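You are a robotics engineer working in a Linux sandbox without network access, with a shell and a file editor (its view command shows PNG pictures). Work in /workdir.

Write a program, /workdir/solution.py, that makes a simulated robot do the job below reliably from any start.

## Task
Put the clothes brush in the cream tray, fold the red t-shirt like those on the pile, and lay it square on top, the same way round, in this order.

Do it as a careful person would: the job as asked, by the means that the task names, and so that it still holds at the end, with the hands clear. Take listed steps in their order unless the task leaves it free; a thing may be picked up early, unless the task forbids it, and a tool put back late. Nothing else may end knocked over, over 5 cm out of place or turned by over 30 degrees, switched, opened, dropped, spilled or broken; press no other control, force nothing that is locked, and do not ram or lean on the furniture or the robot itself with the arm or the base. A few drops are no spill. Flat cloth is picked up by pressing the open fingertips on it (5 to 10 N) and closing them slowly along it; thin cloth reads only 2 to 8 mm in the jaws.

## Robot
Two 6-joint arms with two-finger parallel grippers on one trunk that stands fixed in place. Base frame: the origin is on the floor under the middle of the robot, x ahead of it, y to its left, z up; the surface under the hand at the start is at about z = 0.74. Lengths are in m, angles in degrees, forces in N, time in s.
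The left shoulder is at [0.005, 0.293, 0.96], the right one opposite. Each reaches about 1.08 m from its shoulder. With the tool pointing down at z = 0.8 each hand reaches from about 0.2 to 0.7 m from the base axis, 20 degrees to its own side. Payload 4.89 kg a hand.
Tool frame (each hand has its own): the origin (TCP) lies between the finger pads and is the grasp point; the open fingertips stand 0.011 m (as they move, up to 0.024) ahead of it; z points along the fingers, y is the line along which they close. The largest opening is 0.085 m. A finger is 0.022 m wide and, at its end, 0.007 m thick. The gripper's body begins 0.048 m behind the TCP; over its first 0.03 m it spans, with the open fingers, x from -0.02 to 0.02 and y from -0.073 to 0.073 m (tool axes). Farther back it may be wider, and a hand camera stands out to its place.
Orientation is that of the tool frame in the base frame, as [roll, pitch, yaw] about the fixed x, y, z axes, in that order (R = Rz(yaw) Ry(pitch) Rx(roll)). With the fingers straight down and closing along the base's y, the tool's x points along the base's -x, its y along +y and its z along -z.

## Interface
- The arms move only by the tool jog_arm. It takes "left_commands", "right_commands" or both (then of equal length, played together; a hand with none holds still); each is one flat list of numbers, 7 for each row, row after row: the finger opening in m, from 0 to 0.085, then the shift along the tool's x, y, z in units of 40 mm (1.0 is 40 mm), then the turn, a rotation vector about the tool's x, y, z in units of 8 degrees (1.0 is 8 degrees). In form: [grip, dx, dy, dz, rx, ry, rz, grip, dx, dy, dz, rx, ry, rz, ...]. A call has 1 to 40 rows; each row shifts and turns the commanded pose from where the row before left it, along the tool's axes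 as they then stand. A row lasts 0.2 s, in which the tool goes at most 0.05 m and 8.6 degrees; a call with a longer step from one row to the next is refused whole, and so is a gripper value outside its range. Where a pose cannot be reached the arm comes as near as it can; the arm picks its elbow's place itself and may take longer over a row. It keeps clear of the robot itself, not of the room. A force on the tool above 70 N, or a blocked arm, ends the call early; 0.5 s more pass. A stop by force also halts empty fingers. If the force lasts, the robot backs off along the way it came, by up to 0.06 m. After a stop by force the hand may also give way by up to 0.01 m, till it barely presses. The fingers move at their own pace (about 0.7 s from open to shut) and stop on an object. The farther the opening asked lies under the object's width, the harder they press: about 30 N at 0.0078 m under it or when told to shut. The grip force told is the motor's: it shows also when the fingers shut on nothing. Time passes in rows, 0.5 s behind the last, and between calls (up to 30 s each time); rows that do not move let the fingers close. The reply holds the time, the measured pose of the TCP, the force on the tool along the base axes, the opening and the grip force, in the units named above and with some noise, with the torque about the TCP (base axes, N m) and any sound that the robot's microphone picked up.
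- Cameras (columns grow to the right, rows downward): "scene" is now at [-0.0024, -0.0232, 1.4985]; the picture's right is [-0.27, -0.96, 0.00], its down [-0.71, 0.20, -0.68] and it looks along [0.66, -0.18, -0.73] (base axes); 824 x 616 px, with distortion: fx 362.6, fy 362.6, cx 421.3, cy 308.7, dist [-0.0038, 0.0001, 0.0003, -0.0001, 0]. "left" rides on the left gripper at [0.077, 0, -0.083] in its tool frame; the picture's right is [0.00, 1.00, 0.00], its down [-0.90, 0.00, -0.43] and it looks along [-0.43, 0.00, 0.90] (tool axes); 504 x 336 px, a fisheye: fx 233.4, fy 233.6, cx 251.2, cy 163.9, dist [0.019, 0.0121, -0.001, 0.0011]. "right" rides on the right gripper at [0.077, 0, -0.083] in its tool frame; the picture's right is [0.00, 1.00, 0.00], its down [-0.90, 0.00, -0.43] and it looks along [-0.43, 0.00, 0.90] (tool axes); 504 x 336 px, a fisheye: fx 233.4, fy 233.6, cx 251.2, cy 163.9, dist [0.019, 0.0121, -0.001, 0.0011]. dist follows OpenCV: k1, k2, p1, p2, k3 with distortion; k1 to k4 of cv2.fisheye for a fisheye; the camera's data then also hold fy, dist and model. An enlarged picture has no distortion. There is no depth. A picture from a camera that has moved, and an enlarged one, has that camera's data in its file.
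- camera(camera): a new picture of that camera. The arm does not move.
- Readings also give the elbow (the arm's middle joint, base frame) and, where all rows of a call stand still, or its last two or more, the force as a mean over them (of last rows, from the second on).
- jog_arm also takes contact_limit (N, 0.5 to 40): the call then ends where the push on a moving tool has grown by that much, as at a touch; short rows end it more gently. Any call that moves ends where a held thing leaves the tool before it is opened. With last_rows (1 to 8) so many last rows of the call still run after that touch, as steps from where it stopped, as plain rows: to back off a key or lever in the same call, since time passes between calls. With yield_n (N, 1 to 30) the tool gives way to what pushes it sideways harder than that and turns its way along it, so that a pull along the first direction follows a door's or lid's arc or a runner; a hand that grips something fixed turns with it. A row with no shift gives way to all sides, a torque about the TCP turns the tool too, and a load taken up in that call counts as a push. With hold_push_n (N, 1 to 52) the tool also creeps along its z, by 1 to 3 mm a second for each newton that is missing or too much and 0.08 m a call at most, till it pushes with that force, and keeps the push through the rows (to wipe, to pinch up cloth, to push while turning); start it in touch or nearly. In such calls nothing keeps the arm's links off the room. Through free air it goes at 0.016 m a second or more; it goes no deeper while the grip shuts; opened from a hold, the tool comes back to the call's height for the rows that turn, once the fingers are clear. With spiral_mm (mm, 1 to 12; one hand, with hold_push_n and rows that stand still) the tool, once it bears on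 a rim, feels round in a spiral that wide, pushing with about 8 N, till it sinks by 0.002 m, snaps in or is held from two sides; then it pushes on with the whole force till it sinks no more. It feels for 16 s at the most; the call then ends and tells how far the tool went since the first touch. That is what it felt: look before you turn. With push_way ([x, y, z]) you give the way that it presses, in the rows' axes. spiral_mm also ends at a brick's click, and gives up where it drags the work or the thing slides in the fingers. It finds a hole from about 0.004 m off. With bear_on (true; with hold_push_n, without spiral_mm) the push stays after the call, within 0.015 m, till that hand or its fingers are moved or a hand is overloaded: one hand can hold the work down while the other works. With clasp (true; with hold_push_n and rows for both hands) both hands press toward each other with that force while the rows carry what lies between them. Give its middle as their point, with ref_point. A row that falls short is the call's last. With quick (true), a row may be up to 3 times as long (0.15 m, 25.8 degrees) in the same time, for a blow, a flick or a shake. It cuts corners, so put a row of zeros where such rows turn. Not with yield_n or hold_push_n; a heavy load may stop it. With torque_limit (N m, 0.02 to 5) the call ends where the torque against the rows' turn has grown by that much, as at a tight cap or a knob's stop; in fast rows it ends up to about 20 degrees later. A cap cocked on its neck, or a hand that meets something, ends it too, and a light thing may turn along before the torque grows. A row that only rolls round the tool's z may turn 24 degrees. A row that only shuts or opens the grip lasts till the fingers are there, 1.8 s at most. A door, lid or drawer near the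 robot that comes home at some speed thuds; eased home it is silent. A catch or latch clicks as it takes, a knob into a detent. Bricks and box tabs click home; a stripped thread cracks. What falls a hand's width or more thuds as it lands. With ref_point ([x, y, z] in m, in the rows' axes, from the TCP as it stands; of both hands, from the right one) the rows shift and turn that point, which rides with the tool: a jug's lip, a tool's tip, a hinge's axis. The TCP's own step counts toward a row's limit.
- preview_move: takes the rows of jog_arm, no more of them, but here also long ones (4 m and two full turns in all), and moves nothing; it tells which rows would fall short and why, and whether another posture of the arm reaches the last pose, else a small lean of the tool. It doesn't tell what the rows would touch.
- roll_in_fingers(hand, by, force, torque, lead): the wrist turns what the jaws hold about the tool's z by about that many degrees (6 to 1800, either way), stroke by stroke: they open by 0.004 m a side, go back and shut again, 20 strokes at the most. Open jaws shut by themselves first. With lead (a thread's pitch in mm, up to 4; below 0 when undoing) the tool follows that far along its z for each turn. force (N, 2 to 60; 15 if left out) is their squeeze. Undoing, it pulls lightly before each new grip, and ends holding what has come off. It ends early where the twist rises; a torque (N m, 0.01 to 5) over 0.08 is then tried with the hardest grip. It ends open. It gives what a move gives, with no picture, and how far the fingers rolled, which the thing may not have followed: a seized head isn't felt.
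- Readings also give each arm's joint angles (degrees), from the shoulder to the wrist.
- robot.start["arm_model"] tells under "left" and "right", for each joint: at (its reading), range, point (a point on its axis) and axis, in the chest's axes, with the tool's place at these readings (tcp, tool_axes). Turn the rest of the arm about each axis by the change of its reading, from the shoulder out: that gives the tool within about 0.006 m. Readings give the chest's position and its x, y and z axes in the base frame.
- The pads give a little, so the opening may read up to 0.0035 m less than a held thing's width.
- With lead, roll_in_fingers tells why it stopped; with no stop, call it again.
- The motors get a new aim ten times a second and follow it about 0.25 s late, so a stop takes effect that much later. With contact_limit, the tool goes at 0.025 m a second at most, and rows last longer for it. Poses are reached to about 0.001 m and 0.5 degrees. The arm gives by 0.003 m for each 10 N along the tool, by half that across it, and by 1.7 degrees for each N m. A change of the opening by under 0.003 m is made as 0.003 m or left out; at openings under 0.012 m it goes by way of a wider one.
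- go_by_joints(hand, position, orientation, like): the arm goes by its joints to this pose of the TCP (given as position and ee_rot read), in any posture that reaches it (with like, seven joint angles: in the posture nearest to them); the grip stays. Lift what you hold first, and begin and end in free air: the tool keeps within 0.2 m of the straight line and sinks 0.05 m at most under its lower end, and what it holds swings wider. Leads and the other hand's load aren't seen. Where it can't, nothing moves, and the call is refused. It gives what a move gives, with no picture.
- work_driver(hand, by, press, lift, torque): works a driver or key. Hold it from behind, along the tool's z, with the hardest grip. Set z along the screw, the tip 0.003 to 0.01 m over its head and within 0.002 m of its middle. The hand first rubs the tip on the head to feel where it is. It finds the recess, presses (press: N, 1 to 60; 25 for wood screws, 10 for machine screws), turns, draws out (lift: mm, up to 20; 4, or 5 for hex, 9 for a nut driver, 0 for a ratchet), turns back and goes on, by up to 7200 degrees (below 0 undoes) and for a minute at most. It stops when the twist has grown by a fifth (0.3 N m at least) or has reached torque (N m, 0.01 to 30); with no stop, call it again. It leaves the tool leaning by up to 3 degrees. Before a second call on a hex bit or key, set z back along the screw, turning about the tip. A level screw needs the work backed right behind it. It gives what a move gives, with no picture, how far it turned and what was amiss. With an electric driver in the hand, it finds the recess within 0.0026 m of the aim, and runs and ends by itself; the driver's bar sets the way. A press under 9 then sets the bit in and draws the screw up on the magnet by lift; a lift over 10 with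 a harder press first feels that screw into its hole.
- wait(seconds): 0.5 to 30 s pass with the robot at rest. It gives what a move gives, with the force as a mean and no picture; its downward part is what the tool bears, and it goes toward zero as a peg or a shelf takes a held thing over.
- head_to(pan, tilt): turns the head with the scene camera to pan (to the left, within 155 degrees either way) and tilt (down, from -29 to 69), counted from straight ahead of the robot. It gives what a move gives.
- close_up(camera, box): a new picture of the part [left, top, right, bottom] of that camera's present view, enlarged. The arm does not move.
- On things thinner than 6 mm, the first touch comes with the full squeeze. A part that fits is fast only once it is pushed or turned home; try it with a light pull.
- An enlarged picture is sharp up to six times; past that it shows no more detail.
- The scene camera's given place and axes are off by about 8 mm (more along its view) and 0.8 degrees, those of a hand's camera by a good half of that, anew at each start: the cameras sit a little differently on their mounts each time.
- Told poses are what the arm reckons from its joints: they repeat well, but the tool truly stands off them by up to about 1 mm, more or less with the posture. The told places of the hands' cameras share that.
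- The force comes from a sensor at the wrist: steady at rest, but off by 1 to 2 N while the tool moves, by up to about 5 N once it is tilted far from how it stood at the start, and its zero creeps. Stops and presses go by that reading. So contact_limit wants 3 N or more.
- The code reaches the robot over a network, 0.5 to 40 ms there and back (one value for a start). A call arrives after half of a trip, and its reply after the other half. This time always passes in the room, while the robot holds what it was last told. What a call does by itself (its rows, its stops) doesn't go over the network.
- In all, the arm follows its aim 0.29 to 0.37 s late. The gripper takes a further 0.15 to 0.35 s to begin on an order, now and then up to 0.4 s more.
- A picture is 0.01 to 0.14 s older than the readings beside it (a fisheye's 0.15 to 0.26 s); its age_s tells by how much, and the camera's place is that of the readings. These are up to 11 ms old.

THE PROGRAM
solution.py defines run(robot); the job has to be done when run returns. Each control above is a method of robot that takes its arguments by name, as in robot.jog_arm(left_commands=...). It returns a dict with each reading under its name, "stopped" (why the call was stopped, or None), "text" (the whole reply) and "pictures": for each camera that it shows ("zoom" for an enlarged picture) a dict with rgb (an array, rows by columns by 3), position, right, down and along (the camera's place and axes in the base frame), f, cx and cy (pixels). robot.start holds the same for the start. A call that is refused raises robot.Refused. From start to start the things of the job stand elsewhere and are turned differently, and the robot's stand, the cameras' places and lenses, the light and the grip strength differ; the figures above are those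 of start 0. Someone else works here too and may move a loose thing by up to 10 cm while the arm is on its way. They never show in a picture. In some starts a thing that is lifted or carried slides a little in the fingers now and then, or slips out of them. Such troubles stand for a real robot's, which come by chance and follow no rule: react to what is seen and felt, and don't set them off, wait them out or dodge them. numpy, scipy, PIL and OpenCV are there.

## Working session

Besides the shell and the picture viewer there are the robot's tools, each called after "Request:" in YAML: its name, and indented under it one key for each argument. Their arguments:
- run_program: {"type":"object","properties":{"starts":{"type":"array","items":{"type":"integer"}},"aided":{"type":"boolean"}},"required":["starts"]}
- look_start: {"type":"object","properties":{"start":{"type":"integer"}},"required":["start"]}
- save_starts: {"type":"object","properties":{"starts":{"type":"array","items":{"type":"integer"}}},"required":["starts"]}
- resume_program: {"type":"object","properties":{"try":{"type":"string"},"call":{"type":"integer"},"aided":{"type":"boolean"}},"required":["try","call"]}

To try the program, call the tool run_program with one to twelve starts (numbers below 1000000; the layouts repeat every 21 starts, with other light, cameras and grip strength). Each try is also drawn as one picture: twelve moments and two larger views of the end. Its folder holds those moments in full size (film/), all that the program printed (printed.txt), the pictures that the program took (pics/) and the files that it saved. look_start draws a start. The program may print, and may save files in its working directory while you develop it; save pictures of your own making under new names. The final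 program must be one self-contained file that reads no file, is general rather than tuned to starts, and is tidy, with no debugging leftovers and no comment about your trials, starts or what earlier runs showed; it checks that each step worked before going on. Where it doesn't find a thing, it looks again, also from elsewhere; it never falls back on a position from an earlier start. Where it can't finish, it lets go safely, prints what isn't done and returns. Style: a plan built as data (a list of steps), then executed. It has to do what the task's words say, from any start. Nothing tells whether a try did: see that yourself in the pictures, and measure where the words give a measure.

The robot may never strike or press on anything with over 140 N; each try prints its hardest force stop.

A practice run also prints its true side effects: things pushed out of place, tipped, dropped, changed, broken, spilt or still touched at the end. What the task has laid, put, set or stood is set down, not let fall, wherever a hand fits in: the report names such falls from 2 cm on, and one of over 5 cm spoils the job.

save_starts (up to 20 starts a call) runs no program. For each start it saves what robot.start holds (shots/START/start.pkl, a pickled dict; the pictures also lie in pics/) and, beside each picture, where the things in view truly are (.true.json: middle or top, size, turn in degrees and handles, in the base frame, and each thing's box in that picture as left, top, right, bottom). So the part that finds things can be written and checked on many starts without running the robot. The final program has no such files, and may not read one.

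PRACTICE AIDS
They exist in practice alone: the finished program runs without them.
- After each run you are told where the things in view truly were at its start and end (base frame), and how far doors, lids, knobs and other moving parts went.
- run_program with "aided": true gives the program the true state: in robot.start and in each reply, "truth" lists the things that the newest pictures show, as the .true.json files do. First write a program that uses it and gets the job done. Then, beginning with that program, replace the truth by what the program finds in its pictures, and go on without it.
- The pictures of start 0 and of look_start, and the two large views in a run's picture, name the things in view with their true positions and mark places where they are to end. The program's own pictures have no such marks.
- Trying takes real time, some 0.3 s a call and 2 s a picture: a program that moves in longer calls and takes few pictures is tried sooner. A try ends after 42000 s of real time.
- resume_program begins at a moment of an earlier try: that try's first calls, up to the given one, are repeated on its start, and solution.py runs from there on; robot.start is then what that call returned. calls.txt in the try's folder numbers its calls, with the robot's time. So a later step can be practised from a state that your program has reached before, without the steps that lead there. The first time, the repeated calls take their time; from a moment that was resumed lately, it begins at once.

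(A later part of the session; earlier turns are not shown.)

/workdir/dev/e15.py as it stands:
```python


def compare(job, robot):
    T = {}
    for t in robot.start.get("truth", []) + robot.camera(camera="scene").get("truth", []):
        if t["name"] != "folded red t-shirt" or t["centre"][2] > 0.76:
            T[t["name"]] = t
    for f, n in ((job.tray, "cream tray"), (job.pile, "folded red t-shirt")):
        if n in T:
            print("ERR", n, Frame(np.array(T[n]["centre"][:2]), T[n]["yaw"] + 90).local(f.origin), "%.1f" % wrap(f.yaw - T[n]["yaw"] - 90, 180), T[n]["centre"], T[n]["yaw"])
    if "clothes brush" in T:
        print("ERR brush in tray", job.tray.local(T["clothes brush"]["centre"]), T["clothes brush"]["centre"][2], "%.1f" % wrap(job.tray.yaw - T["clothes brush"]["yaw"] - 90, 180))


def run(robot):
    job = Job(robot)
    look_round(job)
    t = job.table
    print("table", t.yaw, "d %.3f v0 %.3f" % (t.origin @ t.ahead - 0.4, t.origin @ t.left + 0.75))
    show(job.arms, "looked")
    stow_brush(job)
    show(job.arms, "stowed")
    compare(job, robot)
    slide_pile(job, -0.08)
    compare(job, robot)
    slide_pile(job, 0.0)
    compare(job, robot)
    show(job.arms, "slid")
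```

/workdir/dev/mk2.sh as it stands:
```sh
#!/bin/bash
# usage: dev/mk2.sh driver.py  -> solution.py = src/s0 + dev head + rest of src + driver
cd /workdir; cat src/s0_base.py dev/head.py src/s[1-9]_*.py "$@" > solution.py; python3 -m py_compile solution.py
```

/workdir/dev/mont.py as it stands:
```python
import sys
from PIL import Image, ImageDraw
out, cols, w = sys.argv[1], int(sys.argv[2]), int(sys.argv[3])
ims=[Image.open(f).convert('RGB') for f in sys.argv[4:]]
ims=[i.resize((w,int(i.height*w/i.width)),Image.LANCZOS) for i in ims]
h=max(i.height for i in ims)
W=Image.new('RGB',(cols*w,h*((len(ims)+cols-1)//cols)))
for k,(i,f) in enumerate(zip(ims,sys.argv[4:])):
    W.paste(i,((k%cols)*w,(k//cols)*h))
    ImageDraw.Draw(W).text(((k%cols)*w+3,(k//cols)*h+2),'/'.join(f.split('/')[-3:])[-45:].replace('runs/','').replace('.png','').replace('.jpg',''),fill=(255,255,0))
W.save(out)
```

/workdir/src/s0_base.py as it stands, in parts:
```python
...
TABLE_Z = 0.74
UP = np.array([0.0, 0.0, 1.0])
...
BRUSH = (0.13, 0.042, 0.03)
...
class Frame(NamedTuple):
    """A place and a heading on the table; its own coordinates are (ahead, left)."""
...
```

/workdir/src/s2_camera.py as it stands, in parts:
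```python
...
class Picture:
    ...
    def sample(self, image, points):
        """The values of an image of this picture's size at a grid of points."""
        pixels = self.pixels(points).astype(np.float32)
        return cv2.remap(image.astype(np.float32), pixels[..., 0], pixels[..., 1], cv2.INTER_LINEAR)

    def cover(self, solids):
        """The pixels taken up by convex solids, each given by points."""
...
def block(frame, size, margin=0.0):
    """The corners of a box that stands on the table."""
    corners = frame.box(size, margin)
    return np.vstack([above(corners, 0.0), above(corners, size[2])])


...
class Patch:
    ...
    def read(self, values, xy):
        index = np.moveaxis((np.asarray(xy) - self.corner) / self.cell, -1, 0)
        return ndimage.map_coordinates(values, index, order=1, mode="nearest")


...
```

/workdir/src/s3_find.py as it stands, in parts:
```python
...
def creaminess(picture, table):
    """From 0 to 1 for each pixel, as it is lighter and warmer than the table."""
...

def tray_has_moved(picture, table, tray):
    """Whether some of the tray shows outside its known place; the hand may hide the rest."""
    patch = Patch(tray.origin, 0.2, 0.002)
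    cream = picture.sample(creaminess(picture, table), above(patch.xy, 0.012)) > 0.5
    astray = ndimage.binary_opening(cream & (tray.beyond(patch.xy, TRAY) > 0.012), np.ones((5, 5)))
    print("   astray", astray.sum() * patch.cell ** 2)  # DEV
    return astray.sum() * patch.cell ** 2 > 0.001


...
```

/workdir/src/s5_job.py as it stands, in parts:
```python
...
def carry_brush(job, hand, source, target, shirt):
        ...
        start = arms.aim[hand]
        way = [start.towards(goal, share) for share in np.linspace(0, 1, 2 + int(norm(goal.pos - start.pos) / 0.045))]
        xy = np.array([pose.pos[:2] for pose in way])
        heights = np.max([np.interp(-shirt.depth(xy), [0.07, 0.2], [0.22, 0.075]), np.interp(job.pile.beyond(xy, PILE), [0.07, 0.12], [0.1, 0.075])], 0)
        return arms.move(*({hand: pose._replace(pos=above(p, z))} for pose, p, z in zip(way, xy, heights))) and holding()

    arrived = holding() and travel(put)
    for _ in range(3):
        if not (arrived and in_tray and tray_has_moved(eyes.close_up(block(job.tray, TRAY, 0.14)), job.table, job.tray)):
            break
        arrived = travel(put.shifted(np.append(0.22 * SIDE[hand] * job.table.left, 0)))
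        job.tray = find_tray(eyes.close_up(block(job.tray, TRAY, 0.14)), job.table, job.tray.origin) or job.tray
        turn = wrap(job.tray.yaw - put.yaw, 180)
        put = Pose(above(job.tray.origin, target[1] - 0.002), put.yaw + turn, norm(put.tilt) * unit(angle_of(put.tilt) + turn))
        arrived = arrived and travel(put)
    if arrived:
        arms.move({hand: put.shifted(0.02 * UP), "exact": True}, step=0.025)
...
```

```bash
cd /workdir && python3 - <<'EOF'
def sub(path, a, b):
    s=open(path).read(); assert s.count(a)==1, (path, a, s.count(a)); open(path,'w').write(s.replace(a,b))
p='src/s3_find.py'
sub(p,'''def tray_has_moved(picture, table, tray):
    """Whether some of the tray shows outside its known place; the hand may hide the rest."""
''','''def tray_has_moved(picture, table, tray, hand_pose):
    """Whether some of the tray shows outside its known place; the hand and the brush in it may hide the rest."""
    brush = block(Frame(hand_pose.pos[:2], hand_pose.yaw), (*BRUSH[:2], 0.06), 0.02) + (hand_pose.pos[2] - TABLE_Z - 0.04) * UP
''')
sub(p,"cream = picture.sample(creaminess(picture, table), above","cream = picture.sample(creaminess(picture, table) * ~picture.cover([brush]), above")
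p='src/s5_job.py'
sub(p,"job.table, job.tray)):","job.table, job.tray, arms.aim[hand])):")
EOF
cat > dev/sub.py <<'EOF'
def sub(path, a, b):
    path='/workdir/'+path
    s=open(path).read(); assert s.count(a)==1, (path, a, s.count(a)); open(path,'w').write(s.replace(a,b))
EOF
dev/mk2.sh dev/e15.py; timeout 100 python3 dev/fake2.py 5 2>&1 | cut -c1-200 | grep -v "box\|tip" | head -30
```

```text
--- start 5
mount [0.0, 0.0, 0.0, 0.0, 0.0, 0.0] [0. 0. 0. 0. 0. 0.]
table -0.75 d 0.360 v0 0.790
looked t 25.5 real 1 | l [0.473, 0.27, 1.14] y-20 t[0.0, -0.0] F[0, 0, 0] o0.005 g0.1 | r [0.549, -0.242, 1.14] y20 t[0.0, -0.0] F[0, 0, 0] o0.005 g0.0

Traceback (most recent call last):
  File "/workdir/dev/fake2.py", line 51, in <module>
    try: runpy.run_path('/workdir/solution.py')['run'](Fake(int(i)))
         ~~~~~~~~~~~~~~~~~~~~~~~~~~~~~~~~~~~~~~~~~~~~~^^^^^^^^^^^^^^
  File "/workdir/solution.py", line 981, in run
    stow_brush(job)
    ~~~~~~~~~~^^^^^
  File "/workdir/solution.py", line 930, in stow_brush
    raise Setback("the brush does not come to lie in the tray")
<run_path>.Setback: the brush does not come to lie in the tray
```

Request:
run_program:
  starts: [21,28,25,32,26,33,35,30,27,38]
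  aided: true

```text
start 21: the program crashed; ended at 96 s after 47 calls; force stops 0; side effects: staff pile was pushed out of place; picture: runs/020_start21/film.png
truly, at the start (base frame, m): clothes brush middle [0.693, -0.649, 0.794], turned -73.0 degrees; staff tray top [0.581, 0.167, 0.744], turned -88.0 degrees; red t-shirt middle [0.716, -0.3, 0.781], its own corners (two of the hem, then the upper outer ends) [[0.573, -0.295, 0.742], [0.711, -0.283, 0.741], [0.653, -0.398, 0.743], [0.628, -0.243, 0.741]], the middle of its top edge [0.853, -0.272, 0.749], 13% lying open; cream tray middle [0.581, 0.167, 0.751], turned -88.0 degrees; folded red t-shirt middle [0.741, -0.711, 0.769], turned -83.0 degrees; folded red t-shirt middle [0.757, -0.713, 0.749], turned -86.0 degrees
truly, at the end (base frame, m): clothes brush middle [0.589, 0.168, 0.759], turned -87.0 degrees; staff tray top [0.581, 0.167, 0.744], turned -88.0 degrees; red t-shirt middle [0.716, -0.3, 0.781], its own corners (two of the hem, then the upper outer ends) [[0.573, -0.295, 0.742], [0.711, -0.283, 0.741], [0.653, -0.398, 0.743], [0.628, -0.243, 0.741]], the middle of its top edge [0.853, -0.272, 0.749], 13% lying open; folded red t-shirt middle [0.744, -0.777, 0.769], turned -84.0 degrees; folded red t-shirt middle [0.761, -0.776, 0.749], turned -87.0 degrees; cream tray middle [0.581, 0.167, 0.751], turned -88.0 degrees; ceramic stone middle [0.737, 0.646, 0.748], turned -93.0 degrees
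Traceback (most recent call last):
  File "solution.py", line 984, in run
    slide_pile(job, -0.08)
    ~~~~~~~~~~^^^^^^^^^^^^
  File "solution.py", line 960, in slide_pile
    raise Setback("the pile does not slide to its place")
<run_path>.Setback: the pile does not slide to its place

start 28: the program crashed; ended at 325 s after 195 calls; force stops 0; side effects: staff tray was pushed out of place; picture: runs/020_start28/film.png
truly, at the start (base frame, m): clothes brush middle [0.319, -0.737, 0.794], turned -124.0 degrees; staff tray top [0.831, -0.143, 0.744], turned -132.0 degrees; red t-shirt middle [0.698, -0.491, 0.781], its own corners (two of the hem, then the upper outer ends) [[0.639, -0.361, 0.742], [0.712, -0.479, 0.741], [0.583, -0.48, 0.743], [0.71, -0.387, 0.741]], the middle of its top edge [0.786, -0.601, 0.749], 13% lying open; folded red t-shirt middle [0.3, -0.812, 0.769], turned -135.0 degrees; folded red t-shirt middle [0.304, -0.833, 0.749], turned -138.0 degrees; cream tray middle [0.831, -0.143, 0.751], turned -132.0 degrees
truly, at the end (base frame, m): clothes brush middle [0.773, -0.13, 0.769], turned -161.0 degrees; staff tray top [0.761, -0.176, 0.744], turned -160.0 degrees; red t-shirt middle [0.698, -0.491, 0.781], its own corners (two of the hem, then the upper outer ends) [[0.639, -0.361, 0.742], [0.712, -0.479, 0.741], [0.583, -0.48, 0.743], [0.71, -0.387, 0.741]], the middle of its top edge [0.786, -0.601, 0.749], 13% lying open; cream tray middle [0.761, -0.176, 0.751], turned -160.0 degrees
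Traceback (most recent call last):
  File "solution.py", line 981, in run
    stow_brush(job)
    ~~~~~~~~~~^^^^^
  File "solution.py", line 930, in stow_brush
    raise Setback("the brush does not come to lie in the tray")
<run_path>.Setback: the brush does not come to lie in the tray

start 25: the program crashed; ended at 93 s after 62 calls; force stops 0; side effects: staff pile was pushed out of place; picture: runs/020_start25/film.png
truly, at the start (base frame, m): clothes brush middle [0.79, -0.489, 0.794], turned -80.0 degrees; staff tray top [0.624, 0.334, 0.744], turned -85.0 degrees; red t-shirt middle [0.784, -0.1, 0.781], its own corners (two of the hem, then the upper outer ends) [[0.641, -0.106, 0.742], [0.777, -0.082, 0.741], [0.73, -0.202, 0.743], [0.691, -0.05, 0.741]], the middle of its top edge [0.919, -0.06, 0.749], 13% lying open; cream tray middle [0.624, 0.334, 0.751], turned -85.0 degrees
truly, at the end (base frame, m): clothes brush middle [0.618, 0.335, 0.759], turned -85.0 degrees; staff tray top [0.624, 0.334, 0.744], turned -85.0 degrees; red t-shirt middle [0.784, -0.1, 0.781], its own corners (two of the hem, then the upper outer ends) [[0.641, -0.106, 0.742], [0.777, -0.082, 0.741], [0.73, -0.202, 0.743], [0.691, -0.05, 0.741]], the middle of its top edge [0.919, -0.06, 0.749], 13% lying open; folded red t-shirt middle [0.825, -0.627, 0.769], turned -92.0 degrees; folded red t-shirt middle [0.842, -0.636, 0.749], turned -94.0 degrees; cream tray middle [0.624, 0.334, 0.751], turned -85.0 degrees
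Traceback (most recent call last):
  File "solution.py", line 984, in run
    slide_pile(job, -0.08)
    ~~~~~~~~~~^^^^^^^^^^^^
  File "solution.py", line 960, in slide_pile
    raise Setback("the pile does not slide to its place")
<run_path>.Setback: the pile does not slide to its place

start 32: the program crashed; ended at 100 s after 65 calls; force stops 0; side effects: staff pile was pushed out of place; picture: runs/020_start32/film.png
truly, at the start (base frame, m): clothes brush middle [0.849, -0.331, 0.794], turned -56.0 degrees; staff tray top [0.643, 0.474, 0.744], turned -84.0 degrees; red t-shirt middle [0.786, 0.006, 0.781], its own corners (two of the hem, then the upper outer ends) [[0.649, 0.046, 0.742], [0.786, 0.024, 0.741], [0.702, -0.074, 0.743], [0.714, 0.083, 0.741]], the middle of its top edge [0.926, 0.0, 0.749], 13% lying open; cream tray middle [0.643, 0.474, 0.751], turned -84.0 degrees
truly, at the end (base frame, m): clothes brush middle [0.649, 0.477, 0.759], turned -83.0 degrees; staff tray top [0.643, 0.474, 0.744], turned -84.0 degrees; red t-shirt middle [0.786, 0.006, 0.781], its own corners (two of the hem, then the upper outer ends) [[0.649, 0.046, 0.742], [0.786, 0.024, 0.741], [0.702, -0.074, 0.743], [0.714, 0.083, 0.741]], the middle of its top edge [0.926, 0.0, 0.749], 13% lying open; folded red t-shirt middle [0.936, -0.444, 0.769], turned -68.0 degrees; folded red t-shirt middle [0.951, -0.44, 0.749], turned -70.0 degrees
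Traceback (most recent call last):
  File "solution.py", line 986, in run
    slide_pile(job, 0.0)
    ~~~~~~~~~~^^^^^^^^^^
  File "solution.py", line 960, in slide_pile
    raise Setback("the pile does not slide to its place")
<run_path>.Setback: the pile does not slide to its place

start 26: the program ran to its end; ended at 79 s after 55 calls; force stops 0; side effects: none; picture: runs/020_start26/film.png
truly, at the start (base frame, m): clothes brush middle [0.608, -0.27, 0.794], turned -90.0 degrees; staff tray top [0.552, 0.564, 0.744], turned -91.0 degrees; red t-shirt middle [0.681, 0.138, 0.781], its own corners (two of the hem, then the upper outer ends) [[0.538, 0.15, 0.742], [0.677, 0.156, 0.741], [0.614, 0.044, 0.743], [0.595, 0.2, 0.741]], the middle of its top edge [0.819, 0.161, 0.749], 13% lying open; cream tray middle [0.552, 0.564, 0.751], turned -91.0 degrees; folded red t-shirt middle [0.635, -0.343, 0.769], turned -101.0 degrees
truly, at the end (base frame, m): clothes brush middle [0.553, 0.567, 0.759], turned -90.0 degrees; staff tray top [0.552, 0.564, 0.744], turned -91.0 degrees; red t-shirt middle [0.681, 0.138, 0.781], its own corners (two of the hem, then the upper outer ends) [[0.538, 0.15, 0.742], [0.677, 0.156, 0.741], [0.614, 0.044, 0.743], [0.595, 0.2, 0.741]], the middle of its top edge [0.819, 0.161, 0.749], 13% lying open; folded red t-shirt middle [0.631, -0.352, 0.769], turned -98.0 degrees

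start 33: the program crashed; ended at 69 s after 49 calls; force stops 0; side effects: staff pile was pushed out of place; picture: runs/020_start33/film.png
truly, at the start (base frame, m): clothes brush middle [0.518, -0.048, 0.794], turned -60.0 degrees; staff tray top [0.47, 0.646, 0.744], turned -87.0 degrees; red t-shirt middle [0.643, 0.243, 0.781], its own corners (two of the hem, then the upper outer ends) [[0.508, 0.288, 0.742], [0.644, 0.261, 0.741], [0.556, 0.167, 0.743], [0.575, 0.323, 0.741]], the middle of its top edge [0.783, 0.232, 0.749], 13% lying open; cream tray middle [0.47, 0.646, 0.751], turned -87.0 degrees; folded red t-shirt middle [0.579, -0.097, 0.769], turned -70.0 degrees; folded red t-shirt middle [0.594, -0.099, 0.749], turned -73.0 degrees
truly, at the end (base frame, m): clothes brush middle [0.474, 0.65, 0.759], turned -87.0 degrees; staff tray top [0.47, 0.646, 0.744], turned -87.0 degrees; red t-shirt middle [0.643, 0.243, 0.781], its own corners (two of the hem, then the upper outer ends) [[0.508, 0.288, 0.742], [0.644, 0.261, 0.741], [0.556, 0.167, 0.743], [0.575, 0.323, 0.741]], the middle of its top edge [0.783, 0.232, 0.749], 13% lying open; folded red t-shirt middle [0.6, -0.162, 0.769], turned -70.0 degrees; folded red t-shirt middle [0.615, -0.161, 0.749], turned -72.0 degrees
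Traceback (most recent call last):
  File "solution.py", line 984, in run
    slide_pile(job, -0.08)
    ~~~~~~~~~~^^^^^^^^^^^^
  File "solution.py", line 960, in slide_pile
    raise Setback("the pile does not slide to its place")
<run_path>.Setback: the pile does not slide to its place

start 35: the program crashed; ended at 92 s after 68 calls; force stops 0; side effects: staff pile was pushed out of place; picture: runs/020_start35/film.png
truly, at the start (base frame, m): clothes brush middle [0.612, -0.324, 0.794], turned -93.0 degrees; staff tray top [0.454, 0.354, 0.744], turned -91.0 degrees; red t-shirt middle [0.578, 0.013, 0.781], its own corners (two of the hem, then the upper outer ends) [[0.444, 0.064, 0.742], [0.579, 0.031, 0.741], [0.488, -0.06, 0.743], [0.513, 0.095, 0.741]], the middle of its top edge [0.717, -0.004, 0.749], 13% lying open; folded red t-shirt middle [0.635, -0.398, 0.769], turned -104.0 degrees; folded red t-shirt middle [0.648, -0.406, 0.749], turned -106.0 degrees; cream tray middle [0.454, 0.354, 0.751], turned -91.0 degrees
truly, at the end (base frame, m): clothes brush middle [0.457, 0.356, 0.759], turned -91.0 degrees; staff tray top [0.454, 0.354, 0.744], turned -91.0 degrees; red t-shirt middle [0.578, 0.013, 0.781], its own corners (two of the hem, then the upper outer ends) [[0.444, 0.064, 0.742], [0.579, 0.031, 0.741], [0.488, -0.06, 0.743], [0.513, 0.095, 0.741]], the middle of its top edge [0.717, -0.004, 0.749], 13% lying open; folded red t-shirt middle [0.622, -0.467, 0.769], turned -103.0 degrees; folded red t-shirt middle [0.637, -0.473, 0.749], turned -105.0 degrees; cream tray middle [0.454, 0.354, 0.751], turned -91.0 degrees
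Traceback (most recent call last):
  File "solution.py", line 984, in run
    slide_pile(job, -0.08)
    ~~~~~~~~~~^^^^^^^^^^^^
  File "solution.py", line 960, in slide_pile
    raise Setback("the pile does not slide to its place")
<run_path>.Setback: the pile does not slide to its place

start 30: the program ran to its end; ended at 81 s after 61 calls; force stops 0; side effects: none; picture: runs/020_start30/film.png
truly, at the start (base frame, m): clothes brush middle [0.743, -0.421, 0.794], turned -97.0 degrees; staff tray top [0.615, 0.416, 0.744], turned -89.0 degrees; red t-shirt middle [0.665, -0.023, 0.781], its own corners (two of the hem, then the upper outer ends) [[0.524, 0.0, 0.742], [0.663, -0.005, 0.741], [0.591, -0.112, 0.743], [0.585, 0.044, 0.741]], the middle of its top edge [0.805, -0.012, 0.749], 13% lying open; cream tray middle [0.615, 0.416, 0.751], turned -89.0 degrees; folded red t-shirt middle [0.761, -0.497, 0.769], turned -108.0 degrees; folded red t-shirt middle [0.772, -0.499, 0.749], turned -111.0 degrees
truly, at the end (base frame, m): clothes brush middle [0.624, 0.419, 0.759], turned -89.0 degrees; staff tray top [0.615, 0.416, 0.744], turned -89.0 degrees; red t-shirt middle [0.665, -0.023, 0.781], its own corners (two of the hem, then the upper outer ends) [[0.524, 0.0, 0.742], [0.663, -0.005, 0.741], [0.591, -0.112, 0.743], [0.585, 0.044, 0.741]], the middle of its top edge [0.805, -0.012, 0.749], 13% lying open; cream tray middle [0.615, 0.416, 0.751], turned -89.0 degrees

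start 27: the program crashed; ended at 76 s after 46 calls; force stops 0; side effects: staff pile was pushed out of place; picture: runs/020_start27/film.png
truly, at the start (base frame, m): clothes brush middle [0.698, -0.329, 0.794], turned -87.0 degrees; staff tray top [0.748, 0.369, 0.744], turned -96.0 degrees; red t-shirt middle [0.818, 0.013, 0.781], its own corners (two of the hem, then the upper outer ends) [[0.721, 0.118, 0.742], [0.827, 0.03, 0.741], [0.705, -0.012, 0.743], [0.796, 0.116, 0.741]], the middle of its top edge [0.936, -0.063, 0.749], 13% lying open; cream tray middle [0.748, 0.369, 0.751], turned -96.0 degrees; folded red t-shirt middle [0.728, -0.401, 0.769], turned -98.0 degrees; folded red t-shirt middle [0.744, -0.413, 0.749], turned -101.0 degrees
truly, at the end (base frame, m): clothes brush middle [0.759, 0.373, 0.759], turned -96.0 degrees; staff tray top [0.748, 0.369, 0.744], turned -96.0 degrees; red t-shirt middle [0.818, 0.013, 0.781], its own corners (two of the hem, then the upper outer ends) [[0.721, 0.118, 0.742], [0.827, 0.03, 0.741], [0.705, -0.012, 0.743], [0.796, 0.116, 0.741]], the middle of its top edge [0.936, -0.063, 0.749], 13% lying open; folded red t-shirt middle [0.72, -0.471, 0.769], turned -97.0 degrees; folded red t-shirt middle [0.737, -0.478, 0.749], turned -100.0 degrees; cream tray middle [0.748, 0.369, 0.751], turned -96.0 degrees
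Traceback (most recent call last):
  File "solution.py", line 984, in run
    slide_pile(job, -0.08)
    ~~~~~~~~~~^^^^^^^^^^^^
  File "solution.py", line 960, in slide_pile
    raise Setback("the pile does not slide to its place")
<run_path>.Setback: the pile does not slide to its place

start 38: the program ran to its end; ended at 61 s after 48 calls; force stops 0; side effects: none; picture: runs/020_start38/film.png
truly, at the start (base frame, m): clothes brush middle [0.733, -0.137, 0.794], turned -75.0 degrees; staff tray top [0.608, 0.577, 0.744], turned -83.0 degrees; red t-shirt middle [0.825, 0.163, 0.781], its own corners (two of the hem, then the upper outer ends) [[0.682, 0.158, 0.742], [0.819, 0.181, 0.741], [0.77, 0.061, 0.743], [0.733, 0.214, 0.741]], the middle of its top edge [0.96, 0.201, 0.749], 13% lying open; cream tray middle [0.608, 0.577, 0.751], turned -83.0 degrees; folded red t-shirt middle [0.779, -0.2, 0.769], turned -85.0 degrees; folded red t-shirt middle [0.797, -0.209, 0.749], turned -88.0 degrees
truly, at the end (base frame, m): clothes brush middle [0.613, 0.582, 0.759], turned -83.0 degrees; staff tray top [0.608, 0.577, 0.744], turned -83.0 degrees; red t-shirt middle [0.825, 0.163, 0.781], its own corners (two of the hem, then the upper outer ends) [[0.682, 0.158, 0.742], [0.819, 0.181, 0.741], [0.77, 0.061, 0.743], [0.733, 0.214, 0.741]], the middle of its top edge [0.96, 0.201, 0.749], 13% lying open; folded red t-shirt middle [0.778, -0.211, 0.769], turned -83.0 degrees; folded red t-shirt middle [0.796, -0.212, 0.749], turned -85.0 degrees
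```

```bash
cd /workdir && echo "== 28"; grep -v "tip\|0.377" runs/020_start28/log.txt | cut -c1-170 | head -36; for s in 21 25 32 26 33 35 30 27 38; do echo "=== $s"; grep "push\|STOPPED\|astray\|ERR cream\|ERR fol" runs/020_start$s/log.txt | cut -c1-48 | uniq | head -9| tr '\n' ';'; done
```

```text
== 28
   box (0.202, 0.11) contrast 0.74 Frame(origin=array([ 0.831, -0.135]), yaw=-41.5)
mount [-0.0029, 0.0039, -0.0246, -0.023, 0.0021, -0.0348] [-0.8  0.4 -0.9 -1.4 -0.3  0.4  4.6  0.4 -0.2  0.3 -2.1 -2.9  0.3 -2.9]
   box (0.202, 0.11) contrast 0.80 Frame(origin=array([ 0.816, -0.099]), yaw=-41.0)
table -40.0 d 0.525 v0 0.665
looked t 33.7 real 43 | l [0.624, 0.215, 1.02] y-20 t[0.0, 0.0] F[0.2, 0.4, -0.2] o0.0 g21.6 | r [0.785, 0.0, 1.02] y30 t[8.0, -0.0] F[0.1, -0.2, -0.1] o0.0 g21.7
   box (0.134, 0.046) contrast 0.84 Frame(origin=array([ 0.317, -0.71 ]), yaw=-33.5)
   box (0.202, 0.11) contrast 0.81 Frame(origin=array([ 0.817, -0.099]), yaw=-41.5)
   box (0.134, 0.046) contrast 0.83 Frame(origin=array([ 0.323, -0.737]), yaw=-34.0)
   astray 0.000368
brush right 0.0415 Pose(pos=array([ 0.816, -0.099,  0.789]), yaw=-41.59554646841048, tilt=array([-3.88 ,  3.311]), grip=array(0.02)) stopped in row 3 (right hand): the fo
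   box (0.134, 0.046) contrast 0.72 Frame(origin=array([ 0.766, -0.055]), yaw=-47.5)
   box (0.134, 0.046) contrast 0.77 Frame(origin=array([ 0.807, -0.055]), yaw=-48.0)
   box (0.202, 0.11) contrast 0.69 Frame(origin=array([ 0.822, -0.098]), yaw=-44.5)
   box (0.134, 0.046) contrast 0.81 Frame(origin=array([ 0.821, -0.1  ]), yaw=-38.5)
   astray 0.000496
brush right 0.044 Pose(pos=array([ 0.822, -0.098,  0.772]), yaw=-44.500087266506924, tilt=array([ 0.001, -0.141]), grip=array(0.02)) stopped in row 7 (right hand): the fo
   box (0.134, 0.046) contrast 0.73 Frame(origin=array([ 0.766, -0.051]), yaw=-53.5)
   box (0.134, 0.046) contrast 0.78 Frame(origin=array([ 0.808, -0.052]), yaw=-53.5)
   box (0.202, 0.11) contrast 0.66 Frame(origin=array([ 0.819, -0.098]), yaw=-47.5)
   box (0.134, 0.046) contrast 0.81 Frame(origin=array([ 0.821, -0.099]), yaw=-43.0)
   astray 0.000496
brush right 0.044 Pose(pos=array([ 0.82 , -0.098,  0.773]), yaw=-47.199999999999996, tilt=array([-0.073, -0.068]), grip=array(0.02)) stopped in row 7 (right hand): the fo
   box (0.134, 0.046) contrast 0.74 Frame(origin=array([ 0.765, -0.052]), yaw=-57.0)
   box (0.134, 0.046) contrast 0.78 Frame(origin=array([ 0.806, -0.052]), yaw=-57.0)
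   box (0.202, 0.11) contrast 0.66 Frame(origin=array([ 0.816, -0.098]), yaw=-50.5)
   box (0.134, 0.046) contrast 0.81 Frame(origin=array([ 0.82 , -0.098]), yaw=-46.0)
   astray 0.000536
brush right 0.044 Pose(pos=array([ 0.816, -0.098,  0.772]), yaw=-50.699999999999996, tilt=array([0.155, 0.127]), grip=array(0.02)) stopped in row 7 (right hand): the forc
   box (0.134, 0.046) contrast 0.74 Frame(origin=array([ 0.762, -0.052]), yaw=-60.5)
   box (0.134, 0.046) contrast 0.79 Frame(origin=array([ 0.803, -0.052]), yaw=-61.0)
   box (0.202, 0.11) contrast 0.65 Frame(origin=array([ 0.811, -0.098]), yaw=-54.5)
   box (0.134, 0.046) contrast 0.81 Frame(origin=array([ 0.816, -0.098]), yaw=-49.5)
   astray 0.006451999999999999
   box (0.202, 0.11) contrast 0.33 Frame(origin=array([ 0.846, -0.276]), yaw=29.5)
   astray 0.005744
   box (0.202, 0.11) contrast 0.32 Frame(origin=array([ 0.847, -0.278]), yaw=28.5)
=== 21
   astray 0.0;ERR cream tray [0.005 0.001] 0.8 [0.581, 0.167, ;ERR folded red t-shirt [-0.007  0.002] -2.8 [0.7;push right -0.080 -85.75 10.0 cost 1;push right -0.015 93.25 10.0 cost 3;push right -0.017 92.75 10.0 cost 3;=== 25
   astray 0.0;ERR cream tray [ 0.001 -0.001] 0.5 [0.624, 0.334;push right -0.080 -93.0 10.0 cost 4;push right -0.013 86.0 10.0 cost 3;=== 32
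   astray 0.0;ERR cream tray [0.004 0.   ] 0.5 [0.643, 0.474, ;push right -0.080 -69.0 10.0 cost 3;ERR cream tray [0.004 0.   ] 0.5 [0.643, 0.474, ;push right 0.070 109.0 0.0 cost 2101;STOPPED 77.7 None ['right hand out of reach, app;push right 0.071 -71.0 0.0 cost 2217;STOPPED 86.4 None ['right hand out of reach, app;push right 0.071 -71.0 0.0 cost 2157;=== 26
   astray 0.0;ERR cream tray [ 0.002 -0.   ] 1.0 [0.552, 0.564;ERR folded red t-shirt [-0.012 -0.001] -0.5 [0.6;push right -0.080 78.5 10.0 cost 4;push right -0.014 79.0 10.0 cost 2;ERR cream tray [ 0.002 -0.   ] 1.0 [0.552, 0.564;ERR folded red t-shirt [-0.012 -0.002] -1.0 [0.6;push right 0.069 79.5 0.0 cost 57;push right 0.013 81.5 5.0 cost 9;=== 33
   astray 0.0;ERR cream tray [0.004 0.002] 0.0 [0.47, 0.646, 0;ERR folded red t-shirt [-0.008 -0.001] -1.5 [0.5;push left -0.080 -71.5 10.0 cost 2;push left -0.014 -71.5 10.0 cost 2;push left -0.012 -71.5 10.0 cost 2;=== 35
   astray 0.0;ERR cream tray [0.002 0.   ] -0.2 [0.454, 0.354,;ERR folded red t-shirt [-0.012 -0.002] -0.2 [0.6;push right -0.080 75.75 10.0 cost 2;push right -0.014 76.25 10.0 cost 3;push right -0.012 76.25 10.0 cost 3;=== 30
   astray 0.0;ERR cream tray [0.004 0.002] 0.2 [0.615, 0.416, ;ERR folded red t-shirt [-0.014 -0.002] -0.2 [0.7;push right -0.080 71.25 10.0 cost 4;ERR cream tray [0.004 0.002] 0.2 [0.615, 0.416, ;ERR folded red t-shirt [-0.011 -0.071] -0.8 [0.7;push right 0.069 71.25 5.0 cost 13;ERR cream tray [0.004 0.002] 0.2 [0.615, 0.416, ;ERR folded red t-shirt [-0.014 -0.011] 0.8 [0.76;=== 27
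   astray 0.0;ERR cream tray [0.006 0.003] -0.2 [0.748, 0.369,;ERR folded red t-shirt [-0.01  -0.001] -0.8 [0.7;push right -0.080 -98.75 10.0 cost 4;push right -0.014 -98.75 10.0 cost 4;push right -0.012 -98.75 10.0 cost 4;=== 38
   astray 0.0;ERR cream tray [0.006 0.002] 0.2 [0.608, 0.577, ;ERR folded red t-shirt [-0.01  -0.002] -1.2 [0.7;push right -0.080 -86.25 10.0 cost 4;ERR cream tray [0.006 0.002] 0.2 [0.608, 0.577, ;ERR folded red t-shirt [-0.01  -0.001] -0.8 [0.7;push right 0.067 94.25 10.0 cost 4;push right 0.013 95.75 10.0 cost 0;ERR cream tray [0.006 0.002] 0.2 [0.608, 0.577, ;
```

```bash
cd /workdir && grep tip runs/020_start28/log.txt; ls runs/020_start28/pics | grep png | head -22 | tr '\n' ' '; cat dev/lib4.py | head -160
```

```text
   tip 0.81 [ 0.444 -0.493  0.796] -0.0245 -0.043
   tip 0.87 [ 0.047 -0.924  0.797] -0.004 0.008
   tip 0.81 [ 0.447 -0.494  0.796] -0.024 -0.043
   tip 0.83 [ 0.227 -1.088  0.796] -0.006 0.011
000_left.png 000_right.png 000_scene.png 001_scene.png 003_scene.png 005_zoom.png 008_zoom.png 010_zoom.png 013_zoom.png 014_zoom.png 017_zoom.png 018_zoom.png 022_zoom.png 027_zoom.png 029_zoom.png 032_zoom.png 034_zoom.png 037_right.png 041_zoom.png 047_zoom.png 048_zoom.png 050_zoom.png 

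def body(h, p, R):
    """Spheres (x, y, z, radius) that cover the arm at this tool pose, or None out of reach."""
    k = ik(h, p, R)
    if k is None:
        return None
    q = np.radians(k[0])
    s = SIDE[h]
    f = np.array([np.cos(q[0]), -s * np.sin(q[0]), 0])
    n = np.array([np.sin(q[0]), s * np.cos(q[0]), 0])
    up = np.array([0, 0, 1.0])
    sh = np.array([*BASE[h], 0.96])
    el = sh + 0.425 * (np.sin(q[1]) * f + np.cos(q[1]) * up)
    w1 = el + 0.392 * (np.sin(q[1] + q[2]) * f + np.cos(q[1] + q[2]) * up)
    x, y, z = R.as_matrix().T
    p = np.asarray(p, float)
    w2, w3 = w1 - 0.134 * n, p - 0.242 * z
    a5 = (w3 - w2) / 0.1
    links = [(sh - 0.138 * n, el - 0.138 * n, 0.062, 8), (el - 0.15 * n, el + 0.01 * n, 0.066, 4), (el, w1, 0.048, 10), (w1 + 0.01 * n, w2, 0.048, 4),
             (w2 - 0.025 * a5, w3, 0.048, 4), (w3 - 0.025 * z, p - 0.09 * z, 0.045, 6), (p - 0.06 * z - 0.04 * y, p - 0.06 * z + 0.04 * y, 0.025, 4),
             (p - 0.03 * z, p + 0.008 * z, 0.016, 3), (p - 0.095 * z + 0.04 * x, p - 0.092 * z + 0.082 * x, 0.022, 2)]
    return np.vstack([np.c_[np.linspace(a, c, m), np.full(m, r)] for a, c, r, m in links])


def gap(A, B):
    return float((np.linalg.norm(A[:, None, :3] - B[None, :, :3], axis=2) - A[:, None, 3] - B[None, :, 3]).min())


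def grasp_options(h, xy, yaw, z=TZ + 0.02, over=0.04, spread=90):
    p = np.array([xy[0], xy[1], z])
    out = []
    for dev in np.arange(-spread, spread + 1, 15):
        y0 = heading(h, p) + wrap(yaw + dev - heading(h, p), 180)
        for y in (y0, y0 - 180 * np.sign(y0 - heading(h, p))):
            if abs(y - heading(h, p)) > 125:
                continue
            for lean in (0, 10, 20, 30, 40, -15, -30):
                R = down(y, lean, y)
                k = ik(h, p + [0, 0, over], R)
                if k and 0.25 < k[1] < 0.805:
                    out.append((abs(dev) + 0.7 * abs(lean) + 0.1 * abs(y - heading(h, p)), y, lean, R, body(h, p, R)))
    return sorted(out, key=lambda o: o[0])


def choose_poses(grasps, want=0.05):
    opts = {h: grasp_options(h, *grasps[h])[:40] for h in grasps}
    if len(opts) == 1:
        return {h: o[0][1:4] for h, o in opts.items()}
    best = min(((a[0] + c[0] + 2000 * max(0, want - gap(a[4], c[4])), a, c) for a in opts["left"] for c in opts["right"]), key=lambda t: t[0])
    print("   poses cost %.0f gap %.3f" % (best[0], gap(best[1][4], best[2][4])))
    return {"left": best[1][1:4], "right": best[2][1:4]}


def pinch3(b, grasps, g0=0.05, rows=4, force=7.0, z0=0.0, over=0.04, fly=True):
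    poses = choose_poses(grasps)
    z = {h: z0 for h in grasps}
    at = lambda dz, g, s=0.0: {h: tool_at(grasps[h][0], poses[h][2], z[h] + dz, g, s) for h in grasps}
    if fly:
        b.fly({h: (at(over + 0.04, g0)[h][0], poses[h][0], g0) for h in poses})
    b.go(at(over, g0), dict(at(0.01, g0), step=0.03), at(0.003, g0), at(0.0, g0), step=0.049, turn=8.5)
    log = []
    for _ in range(6):
        f = {h: b.force(h)[2] for h in grasps}
        log.append([round(v, 1) for v in f.values()])
        if all(abs(v - force) < 0.4 * force for v in f.values()):
            break
        for h in grasps:
            z[h] -= np.clip((force - f[h]) * 0.0003, -0.004, 0.003)
        b.go(at(0, g0))
    legs = [at(0.0003 * k / rows, g0 * (1 - k / rows), 0.0012 * (k % 2)) for k in range(1, rows + 1)]
    legs += [at(0.0005, 0, 0.0012 * (k % 2)) for k in range(rows + 1, rows + 4)]
    b.go(*legs)
    print("pinch3", {h: (round(poses[h][0]), poses[h][1], "z %.4f" % z[h], b.force(h)[2], b.s[h + "_opening"], b.s[h + "_grasp_force"]) for h in poses}, log, "t", b.s["time"])
    return {h: (np.asarray(grasps[h][0]), poses[h][2], z[h]) for h in grasps}


def carry(b, h, a, ya, za, c, yc, zc):
    """Brush from a (long axis ya, top za) to c."""
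    ya = heading(h, a) + wrap(ya - heading(h, a), 180)
    yc = ya + wrap(yc - ya, 180)
    for lean in range(0, 46, 5):
        ks = [ik(h, [*q, z + 0.05], down(y, lean, y)) for q, y, z in ((a, ya, za), (c, yc, zc))]
        if all(k and k[1] < 0.805 for k in ks):
            break
    else:
        return False
    if b is None:
        return True
    Ra, Rc = down(ya, lean, ya), down(yc, lean, yc)
    pa, pc = np.array([*a, za - 0.002]), np.array([*c, zc - 0.002])
    b.fly({h: (pa + [0, 0, 0.12], ya, 0.075)})
    b.go({h: (pa + [0, 0, 0.05], Ra)}, {h: (pa,), "step": 0.025}, {h: (None, None, 0.03)})
    b.show("brush held")
    top = max(za, zc) + 0.05
    b.go({h: ([*a, top],)}, {h: ([*(np.asarray(a) + c) / 2, top + 0.13], down((ya + yc) / 2, lean, (ya + yc) / 2))}, {h: ([*c, top], Rc)}, {h: (pc + [0, 0, 0.008],), "step": 0.03})
    b.go({h: (pc - [0, 0, 0.006],)}, step=0.004, contact_limit=3)
    b.go({h: (None, None, 0.056)}, {h: (b.cmd[h][0] + [0, 0, 0.06],)})
    return True


def brush_step(b, W):
    T = W.T
    br, tr = truth(b.last, "clothes brush"), truth(b.last, "cream tray")
    a, ya, c, yc = np.array(br["centre"][:2]), br["yaw"] + 90, np.array(tr["centre"][:2]), tr["yaw"] + 90
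    for h in HANDS:
        if carry(None, h, a, ya, 0.809, c, yc, 0.774):
            b.fly({OTHER[h]: ([0.45, -SIDE[h] * 0.75, 1.1],)})
            carry(b, h, a, ya, 0.809, c, yc, 0.774)
            b.fly({h: ([0.5, SIDE[h] * 0.4, 1.0], 0)})
            return
    m = T.at(0.085, T.uv(c)[1] - 0.17)[:2]
    b.fly({"left": ([0.45, 0.7, 1.1],)})
    carry(b, "right", a, ya, 0.809, m, T.a + 20, 0.77)
    b.fly({"right": ([0.5, -0.4, 1.0], 0)})
    carry(b, "left", m, T.a + 20, 0.77, c, yc, 0.774)
    b.fly({"left": ([0.5, 0.4, 1.0], 0)})


def regrasp2(b, W, h, height):
    T, o = W.T, OTHER[h]
    v = np.clip(0.0, W.v_right + 0.27, W.v_left - 0.27)
    spot = T.at(max(0.14, 0.55 - T.d), v)
    way = np.array([*unit(T.a + SIDE[h] * 62), 0])
    wait = spot + np.array([*(-0.1 * T.n - SIDE[h] * 0.4 * T.l), 0.25])
    up = spot - 0.06 * way + [0, 0, height]
    p = b.cmd[h][0]
    b.fly({h: ([p[0], p[1], max(p[2], TZ + 0.45)],), o: (wait, heading(o, wait), 0.05)}, {h: (up, heading(h, up))})
    ell = W.hang_length(h)
    end = spot + 0.28 * way + [0, 0, max(ell - 0.19, 0.15)]
    b.fly({h: (spot - 0.06 * way + [0, 0, min(height, ell + 0.04)],)}, {h: (end,), "step": 0.04})
    pic = b.pic("scene"); b.tell()
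    u = project(pic, spot + 0.03 * way)
    pic = b.zoom("scene", [u[0] - 120, u[1] - 100, u[0] + 120, u[1] + 80])
    X, Y = np.meshgrid(spot[0] + np.arange(-0.22, 0.22, 0.002), spot[1] + np.arange(-0.22, 0.22, 0.002), indexing="ij")
    rgb, uv = sample(pic, np.dstack([X, Y, np.full_like(X, TZ + 0.005)]))
    m = cv2.morphologyEx((red(rgb) & W.off_pile(pic, uv)).astype(np.uint8), cv2.MORPH_OPEN, np.ones((3, 3))) > 0
    P = np.stack([X[m], Y[m]], 1)
    root = (spot + 0.4 * way)[:2]
    k = np.argmax(np.linalg.norm(P - root, axis=1) * ((P - spot[:2]) @ way[:2] < 0.15))
    d = P[np.linalg.norm(P - P[k], axis=1) < 0.05].mean(0) - P[k]
    d /= np.linalg.norm(d)
    print("hang %.3f tip" % ell, P[k])
    pinch3(b, {o: (P[k] + 0.028 * d, deg(d))}, g0=0.05, over=0.03, z0=0.001)
    return ell


def lay(b, W, w, ell, u_tail, v, stop, g=0.0):
    """Both hands w apart, cloth hanging ell below them: lay it away from the robot until `stop` of it is still in the air."""
    T = W.T
    u0 = max(0.44 - T.d, u_tail - 0.1)
    hold = lambda u, z: {h: (T.at(u, v + SIDE[h] * w / 2, z), T.a + SIDE[h] * g) for h in HANDS}
    legs = [hold(u0, ell + 0.04), hold(u_tail + 0.16, ell - 0.06), hold(u_tail + 0.33, ell - 0.22), hold(u_tail + ell - stop + 0.03, stop + 0.02)]
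    return legs, hold
```

```bash
cd /workdir && cat dev/e10.py; sed -n 1,100p dev/lib2.py
```

```text
def lift_to(b, first, z=0.3):
    b.fly({h: (b.cmd[h][0] + [0, 0, 0.06],) for h in HANDS}, {h: ([*(0.75 * b.cmd[h][0][:2] + 0.25 * first[h][0][:2]), TZ + z],) for h in HANDS}, first)


def run(robot):
    b = Bot2(robot)
    W = World2(b)
    T = W.T
    b.last = robot.start
    heap = np.array(truth(b.last, "red t-shirt")["centre"])
    brush_step(b, W)
    c = T.at(0.3, W.vc)
    b.head(np.degrees(np.arctan2(c[1], c[0])), 38)
    b.pic("scene")
    if truth(b.last, "cream tray") is None:
        b.last = robot.start
    W.slide_tray(0.17)
    b.fly({"right": ([heap[0], heap[1], 0.95], heading("right", heap), 0.06), "left": ([0.5, 0.5, 1.05],)}, {"right": ([heap[0], heap[1], 0.85],)})
    b.go({"right": (None, None, 0.0)})
    regrasp2(b, W, "right", 0.75)
    p, q = b.cmd["right"][0], b.cmd["left"][0]
    b.fly({"right": ([p[0], p[1] - 0.05, p[2] - 0.1],), "left": (q + [0, 0.08, 0.3],)})
    b.go({"right": (None, None, 0.07)})
    ell = regrasp2(b, W, "left", 0.86)
    v = np.clip(0.0, W.v_right + 0.37, W.v_left - 0.3)
    W.vc = v
    w = W.spread(ell, 0.6) - 0.025
    um = 1.02 - T.d
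    for k in range(2):
        b.pic("scene"); b.tell()
        C = np.array(truth(b.last, "red t-shirt")["own_corners"])
        near = {h: int(np.argmin(np.linalg.norm(C - b.pos(h), axis=1))) for h in HANDS}
        ell = b.pos("left")[2] - C[:, 2].min()
        print("holding", near, "ell %.3f" % ell)
        ut = max(0.07, 0.5 - T.d)
        legs, hold = lay(b, W, w, ell, ut, v, 0.2, g=30)
        b.fly(*legs[:3], hold(min(um, ut + ell), 0.06), step=0.045)
        b.fly({h: (b.cmd[h][0] - [0, SIDE[h] * 0.012, 0.02],) for h in HANDS})
        b.let_go()
        W.park_and_look()
        C = np.array(truth(b.last, "red t-shirt")["own_corners"])
        if sorted(near.values()) == [2, 3] or k == 1:
            break
        mid = np.array(truth(b.last, "red t-shirt")["centre"][:2])
        gr = {}
        for h, i in (("left", 3), ("right", 2)):
            d = (mid - C[i, :2]) / np.linalg.norm(mid - C[i, :2])
            gr[h] = (C[i, :2] + 0.025 * d, deg(d))
        if C[3, 1] < C[2, 1]:
            print("wrong parity")
            return
        pinch3(b, gr, z0=0.001)
        lift_to(b, W.pair(0.15, v, 0.62, 0.6))
        w = b.stretch(most=0.75) - 0.025
    L, R = (C[0, :2], C[1, :2]) if T.uv(C[0])[1] > T.uv(C[1])[1] else (C[1, :2], C[0, :2])
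    a = deg(L - R) - 90
    sp = pinch3(b, {"left": (L + 0.018 * unit(a), a), "right": (R + 0.018 * unit(a), a)}, g0=0.04)
    w = np.linalg.norm(L - R)
    ut = max(0.07, 0.46 - T.d)
    legs, hold = lay(b, W, w, 0.675, ut, v, 0.3)
    lift_to(b, hold(0.22, 0.72), 0.4)
    b.fly(legs[0])
    W.own()
    b.fly(*legs[1:], step=0.04)
    C = W.own()
    W.look(u=0.2, wide=170)
    neck = np.array(truth(b.last, "red t-shirt")["neck"][:2])
    un = T.uv(neck)[0] - 0.018
    b.fly(hold(un + 0.15, 0.1), hold(un + 0.09, 0.045), hold(un + 0.05, 0.032), step=0.04)
    b.let_go(g=0.03)
    W.park_and_look()


def rect(c, yaw, lx, ly):
    n, l = unit(yaw), unit(yaw + 90)
    return np.array([np.asarray(c[:2]) + a * lx / 2 * n + b * ly / 2 * l for a, b in ((1, 1), (1, -1), (-1, -1), (-1, 1))])


def sample(pic, P):
    uv = project(pic, P).astype(np.float32)
    return cv2.remap(np.ascontiguousarray(pic["rgb"]), uv[..., 0], uv[..., 1], cv2.INTER_LINEAR), uv


class World:
    def __init__(self, b, start=None):
        self.b = b
        p = b.pic("scene") if start is None else start["pictures"]["scene"]
        s = b.last if start is None else start
        self.tray = np.array(truth(s, "cream tray")["centre"])
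        br = truth(s, "clothes brush")
        a = br["yaw"] + 90 - 10.5
        self.pile = np.array(br["centre"][:2]) + 0.042 * unit(a) - 0.068 * unit(a + 90)
        self.pile_yaw = a
        self.T = Desk(*find_front_edge(p, (self.tray[:2] + self.pile) / 2)[:2])
        self.pile_poly = rect(self.pile, a, 0.372, 0.286)
        self.v_left = self.T.uv(self.tray)[1] - 0.05
        self.v_right = self.T.uv(self.pile_poly)[:, 1].max()
        self.vc = (self.v_left + self.v_right) / 2

    def off_pile(self, pic, uv):
        poly = rect(self.pile, self.pile_yaw, 0.44, 0.35)
        hull = cv2.convexHull(project(pic, [[*q, z] for q in poly for z in (TZ, TZ + 0.05)]).astype(np.int32))
        m = np.full(pic["rgb"].shape[:2], 255, np.uint8)
        cv2.fillPoly(m, [hull], 0)
        return cv2.remap(m, uv[..., 0], uv[..., 1], cv2.INTER_NEAREST) > 0

    def hang_length(self, h):
        b = self.b
        pic = b.pic("scene"); b.tell()
        p = b.pos(h)
        side = unit(np.degrees(np.arctan2(p[1], p[0])) + 90)
        S, Z = np.meshgrid(np.arange(-0.15, 0.15, 0.004), np.arange(p[2], TZ, -0.004))
        rgb, uv = sample(pic, np.dstack([p[0] + S * side[0], p[1] + S * side[1], Z]))
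        rows = np.nonzero((red(rgb) & self.off_pile(pic, uv)).sum(1) >= 2)[0]
        return 0.004 * rows.max()

    def regrasp(self, h, height):
        b, T, o = self.b, self.T, OTHER[h]
        v = np.clip(0.0, self.v_right + 0.2, self.v_left - 0.2)
        spot = T.at(max(0.14, 0.55 - T.d), v)
        way = np.array([*unit(T.a + SIDE[h] * 62), 0])
        wait = spot + np.array([*(-0.12 * T.n - SIDE[h] * 0.36 * T.l), 0.25])
        up = spot - 0.06 * way + [0, 0, height]
        p = b.cmd[h][0]
        b.fly({h: ([p[0], p[1], max(p[2], TZ + 0.4)],), o: (wait, heading(o, wait), 0.06)}, {h: (up, heading(h, up))})
        ell = self.hang_length(h)
        end = spot + 0.28 * way + [0, 0, max(ell - 0.19, 0.15)]
        b.fly({h: (spot - 0.06 * way + [0, 0, min(height, ell + 0.03)],)}, {h: (end,), "step": 0.04})
        pic = b.pic("scene"); b.tell()
        u = project(pic, spot + 0.03 * way)
        pic = b.zoom("scene", [u[0] - 120, u[1] - 100, u[0] + 120, u[1] + 80])
        X, Y = np.meshgrid(spot[0] + np.arange(-0.22, 0.22, 0.002), spot[1] + np.arange(-0.22, 0.22, 0.002), indexing="ij")
        rgb, uv = sample(pic, np.dstack([X, Y, np.full_like(X, TZ + 0.005)]))
        m = cv2.morphologyEx((red(rgb) & self.off_pile(pic, uv)).astype(np.uint8), cv2.MORPH_OPEN, np.ones((3, 3))) > 0
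        P = np.stack([X[m], Y[m]], 1)
        root = (spot + 0.4 * way)[:2]
        k = np.argmax(np.linalg.norm(P - root, axis=1) * ((P - spot[:2]) @ way[:2] < 0.15))
        d = P[np.linalg.norm(P - P[k], axis=1) < 0.05].mean(0) - P[k]
        d /= np.linalg.norm(d)
        g = P[k] + 0.02 * d
        print("hang %.3f tip" % ell, P[k])
        b.pinch({o: (g, np.degrees(np.arctan2(d[1], d[0])))}, g0=0.05, over=0.03)
        return ell

    def hand_over(self, h):
        b, o = self.b, OTHER[h]
        p, q = b.cmd[h][0], b.cmd[o][0]
        z = max(p[2] - 0.1, TZ + 0.2)
        b.fly({h: ([p[0], p[1], z],), o: ([q[0], q[1], TZ + 0.35],)})
        b.go({h: (None, None, 0.07)})

    def spread(self, ell, height, u=0.15):
        b, T = self.b, self.T
        w0 = ell - 0.08
        b.fly(self.pair(u, self.vc, height, w0))
        return b.stretch(most=ell + 0.2)

    def pair(self, u, v, z, w, a=0):
        T = self.T
        c, l = T.at(u, v, z), np.array([*unit(T.a + a + 90), 0])
        return {"left": (c + l * w / 2, T.a + a + 45), "right": (c - l * w / 2, T.a + a - 45)}

    def park_and_look(self, u=0.3):
        b, T = self.b, self.T
        L, R = [0.45, max(0.55, self.vc + 0.55), 1.05], [0.48, min(-0.45, self.vc - 0.5), 1.1]
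        b.fly({h: (b.cmd[h][0] + [-0.04, 0, 0.08],) for h in HANDS}, {"left": (L, 10, 0.06), "right": (R, 0, 0.06)})
        p = b.pic("scene"); b.tell()
        u = project(p, T.at(u, self.vc))
        z = b.zoom("scene", [u[0] - 220, u[1] - 150, u[0] + 220, u[1] + 180])
        b.show("parked")
        return z
```

```bash
cd /workdir && python3 dev/mont.py /tmp/m.png 4 360 runs/020_start28/pics/{003_scene,013_zoom,014_zoom,018_zoom}.png; ls runs; ls data/014 data/018 | tr '\n' ' '; ls runs/013_start8/pics 2>/dev/null | grep png | tr '\n' ' '
```

```text
003_start8
004_start8
005_start8
006_start8
007_start14
007_start8
008_start8
009_start13
009_start14
009_start15
009_start19
009_start8
009_start9
010_start1
010_start14
010_start19
010_start3
010_start8
010_start9
011_start8
012_start8
013_start1
013_start13
013_start14
013_start19
013_start8
013_start9
014_start19
015_start0
016_start0
017_start0
018_start19
019_start0
019_start11
019_start2
019_start4
019_start5
019_start7
020_start21
020_start25
020_start26
020_start27
020_start28
020_start30
020_start32
020_start33
020_start35
020_start38
data/014: pics  data/018: 091_zoom.json 091_zoom.png 105_zoom.json 105_zoom.png 114_zoom.json 114_zoom.png 123_zoom.json 123_zoom.png 126_zoom.json 126_zoom.png 
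```

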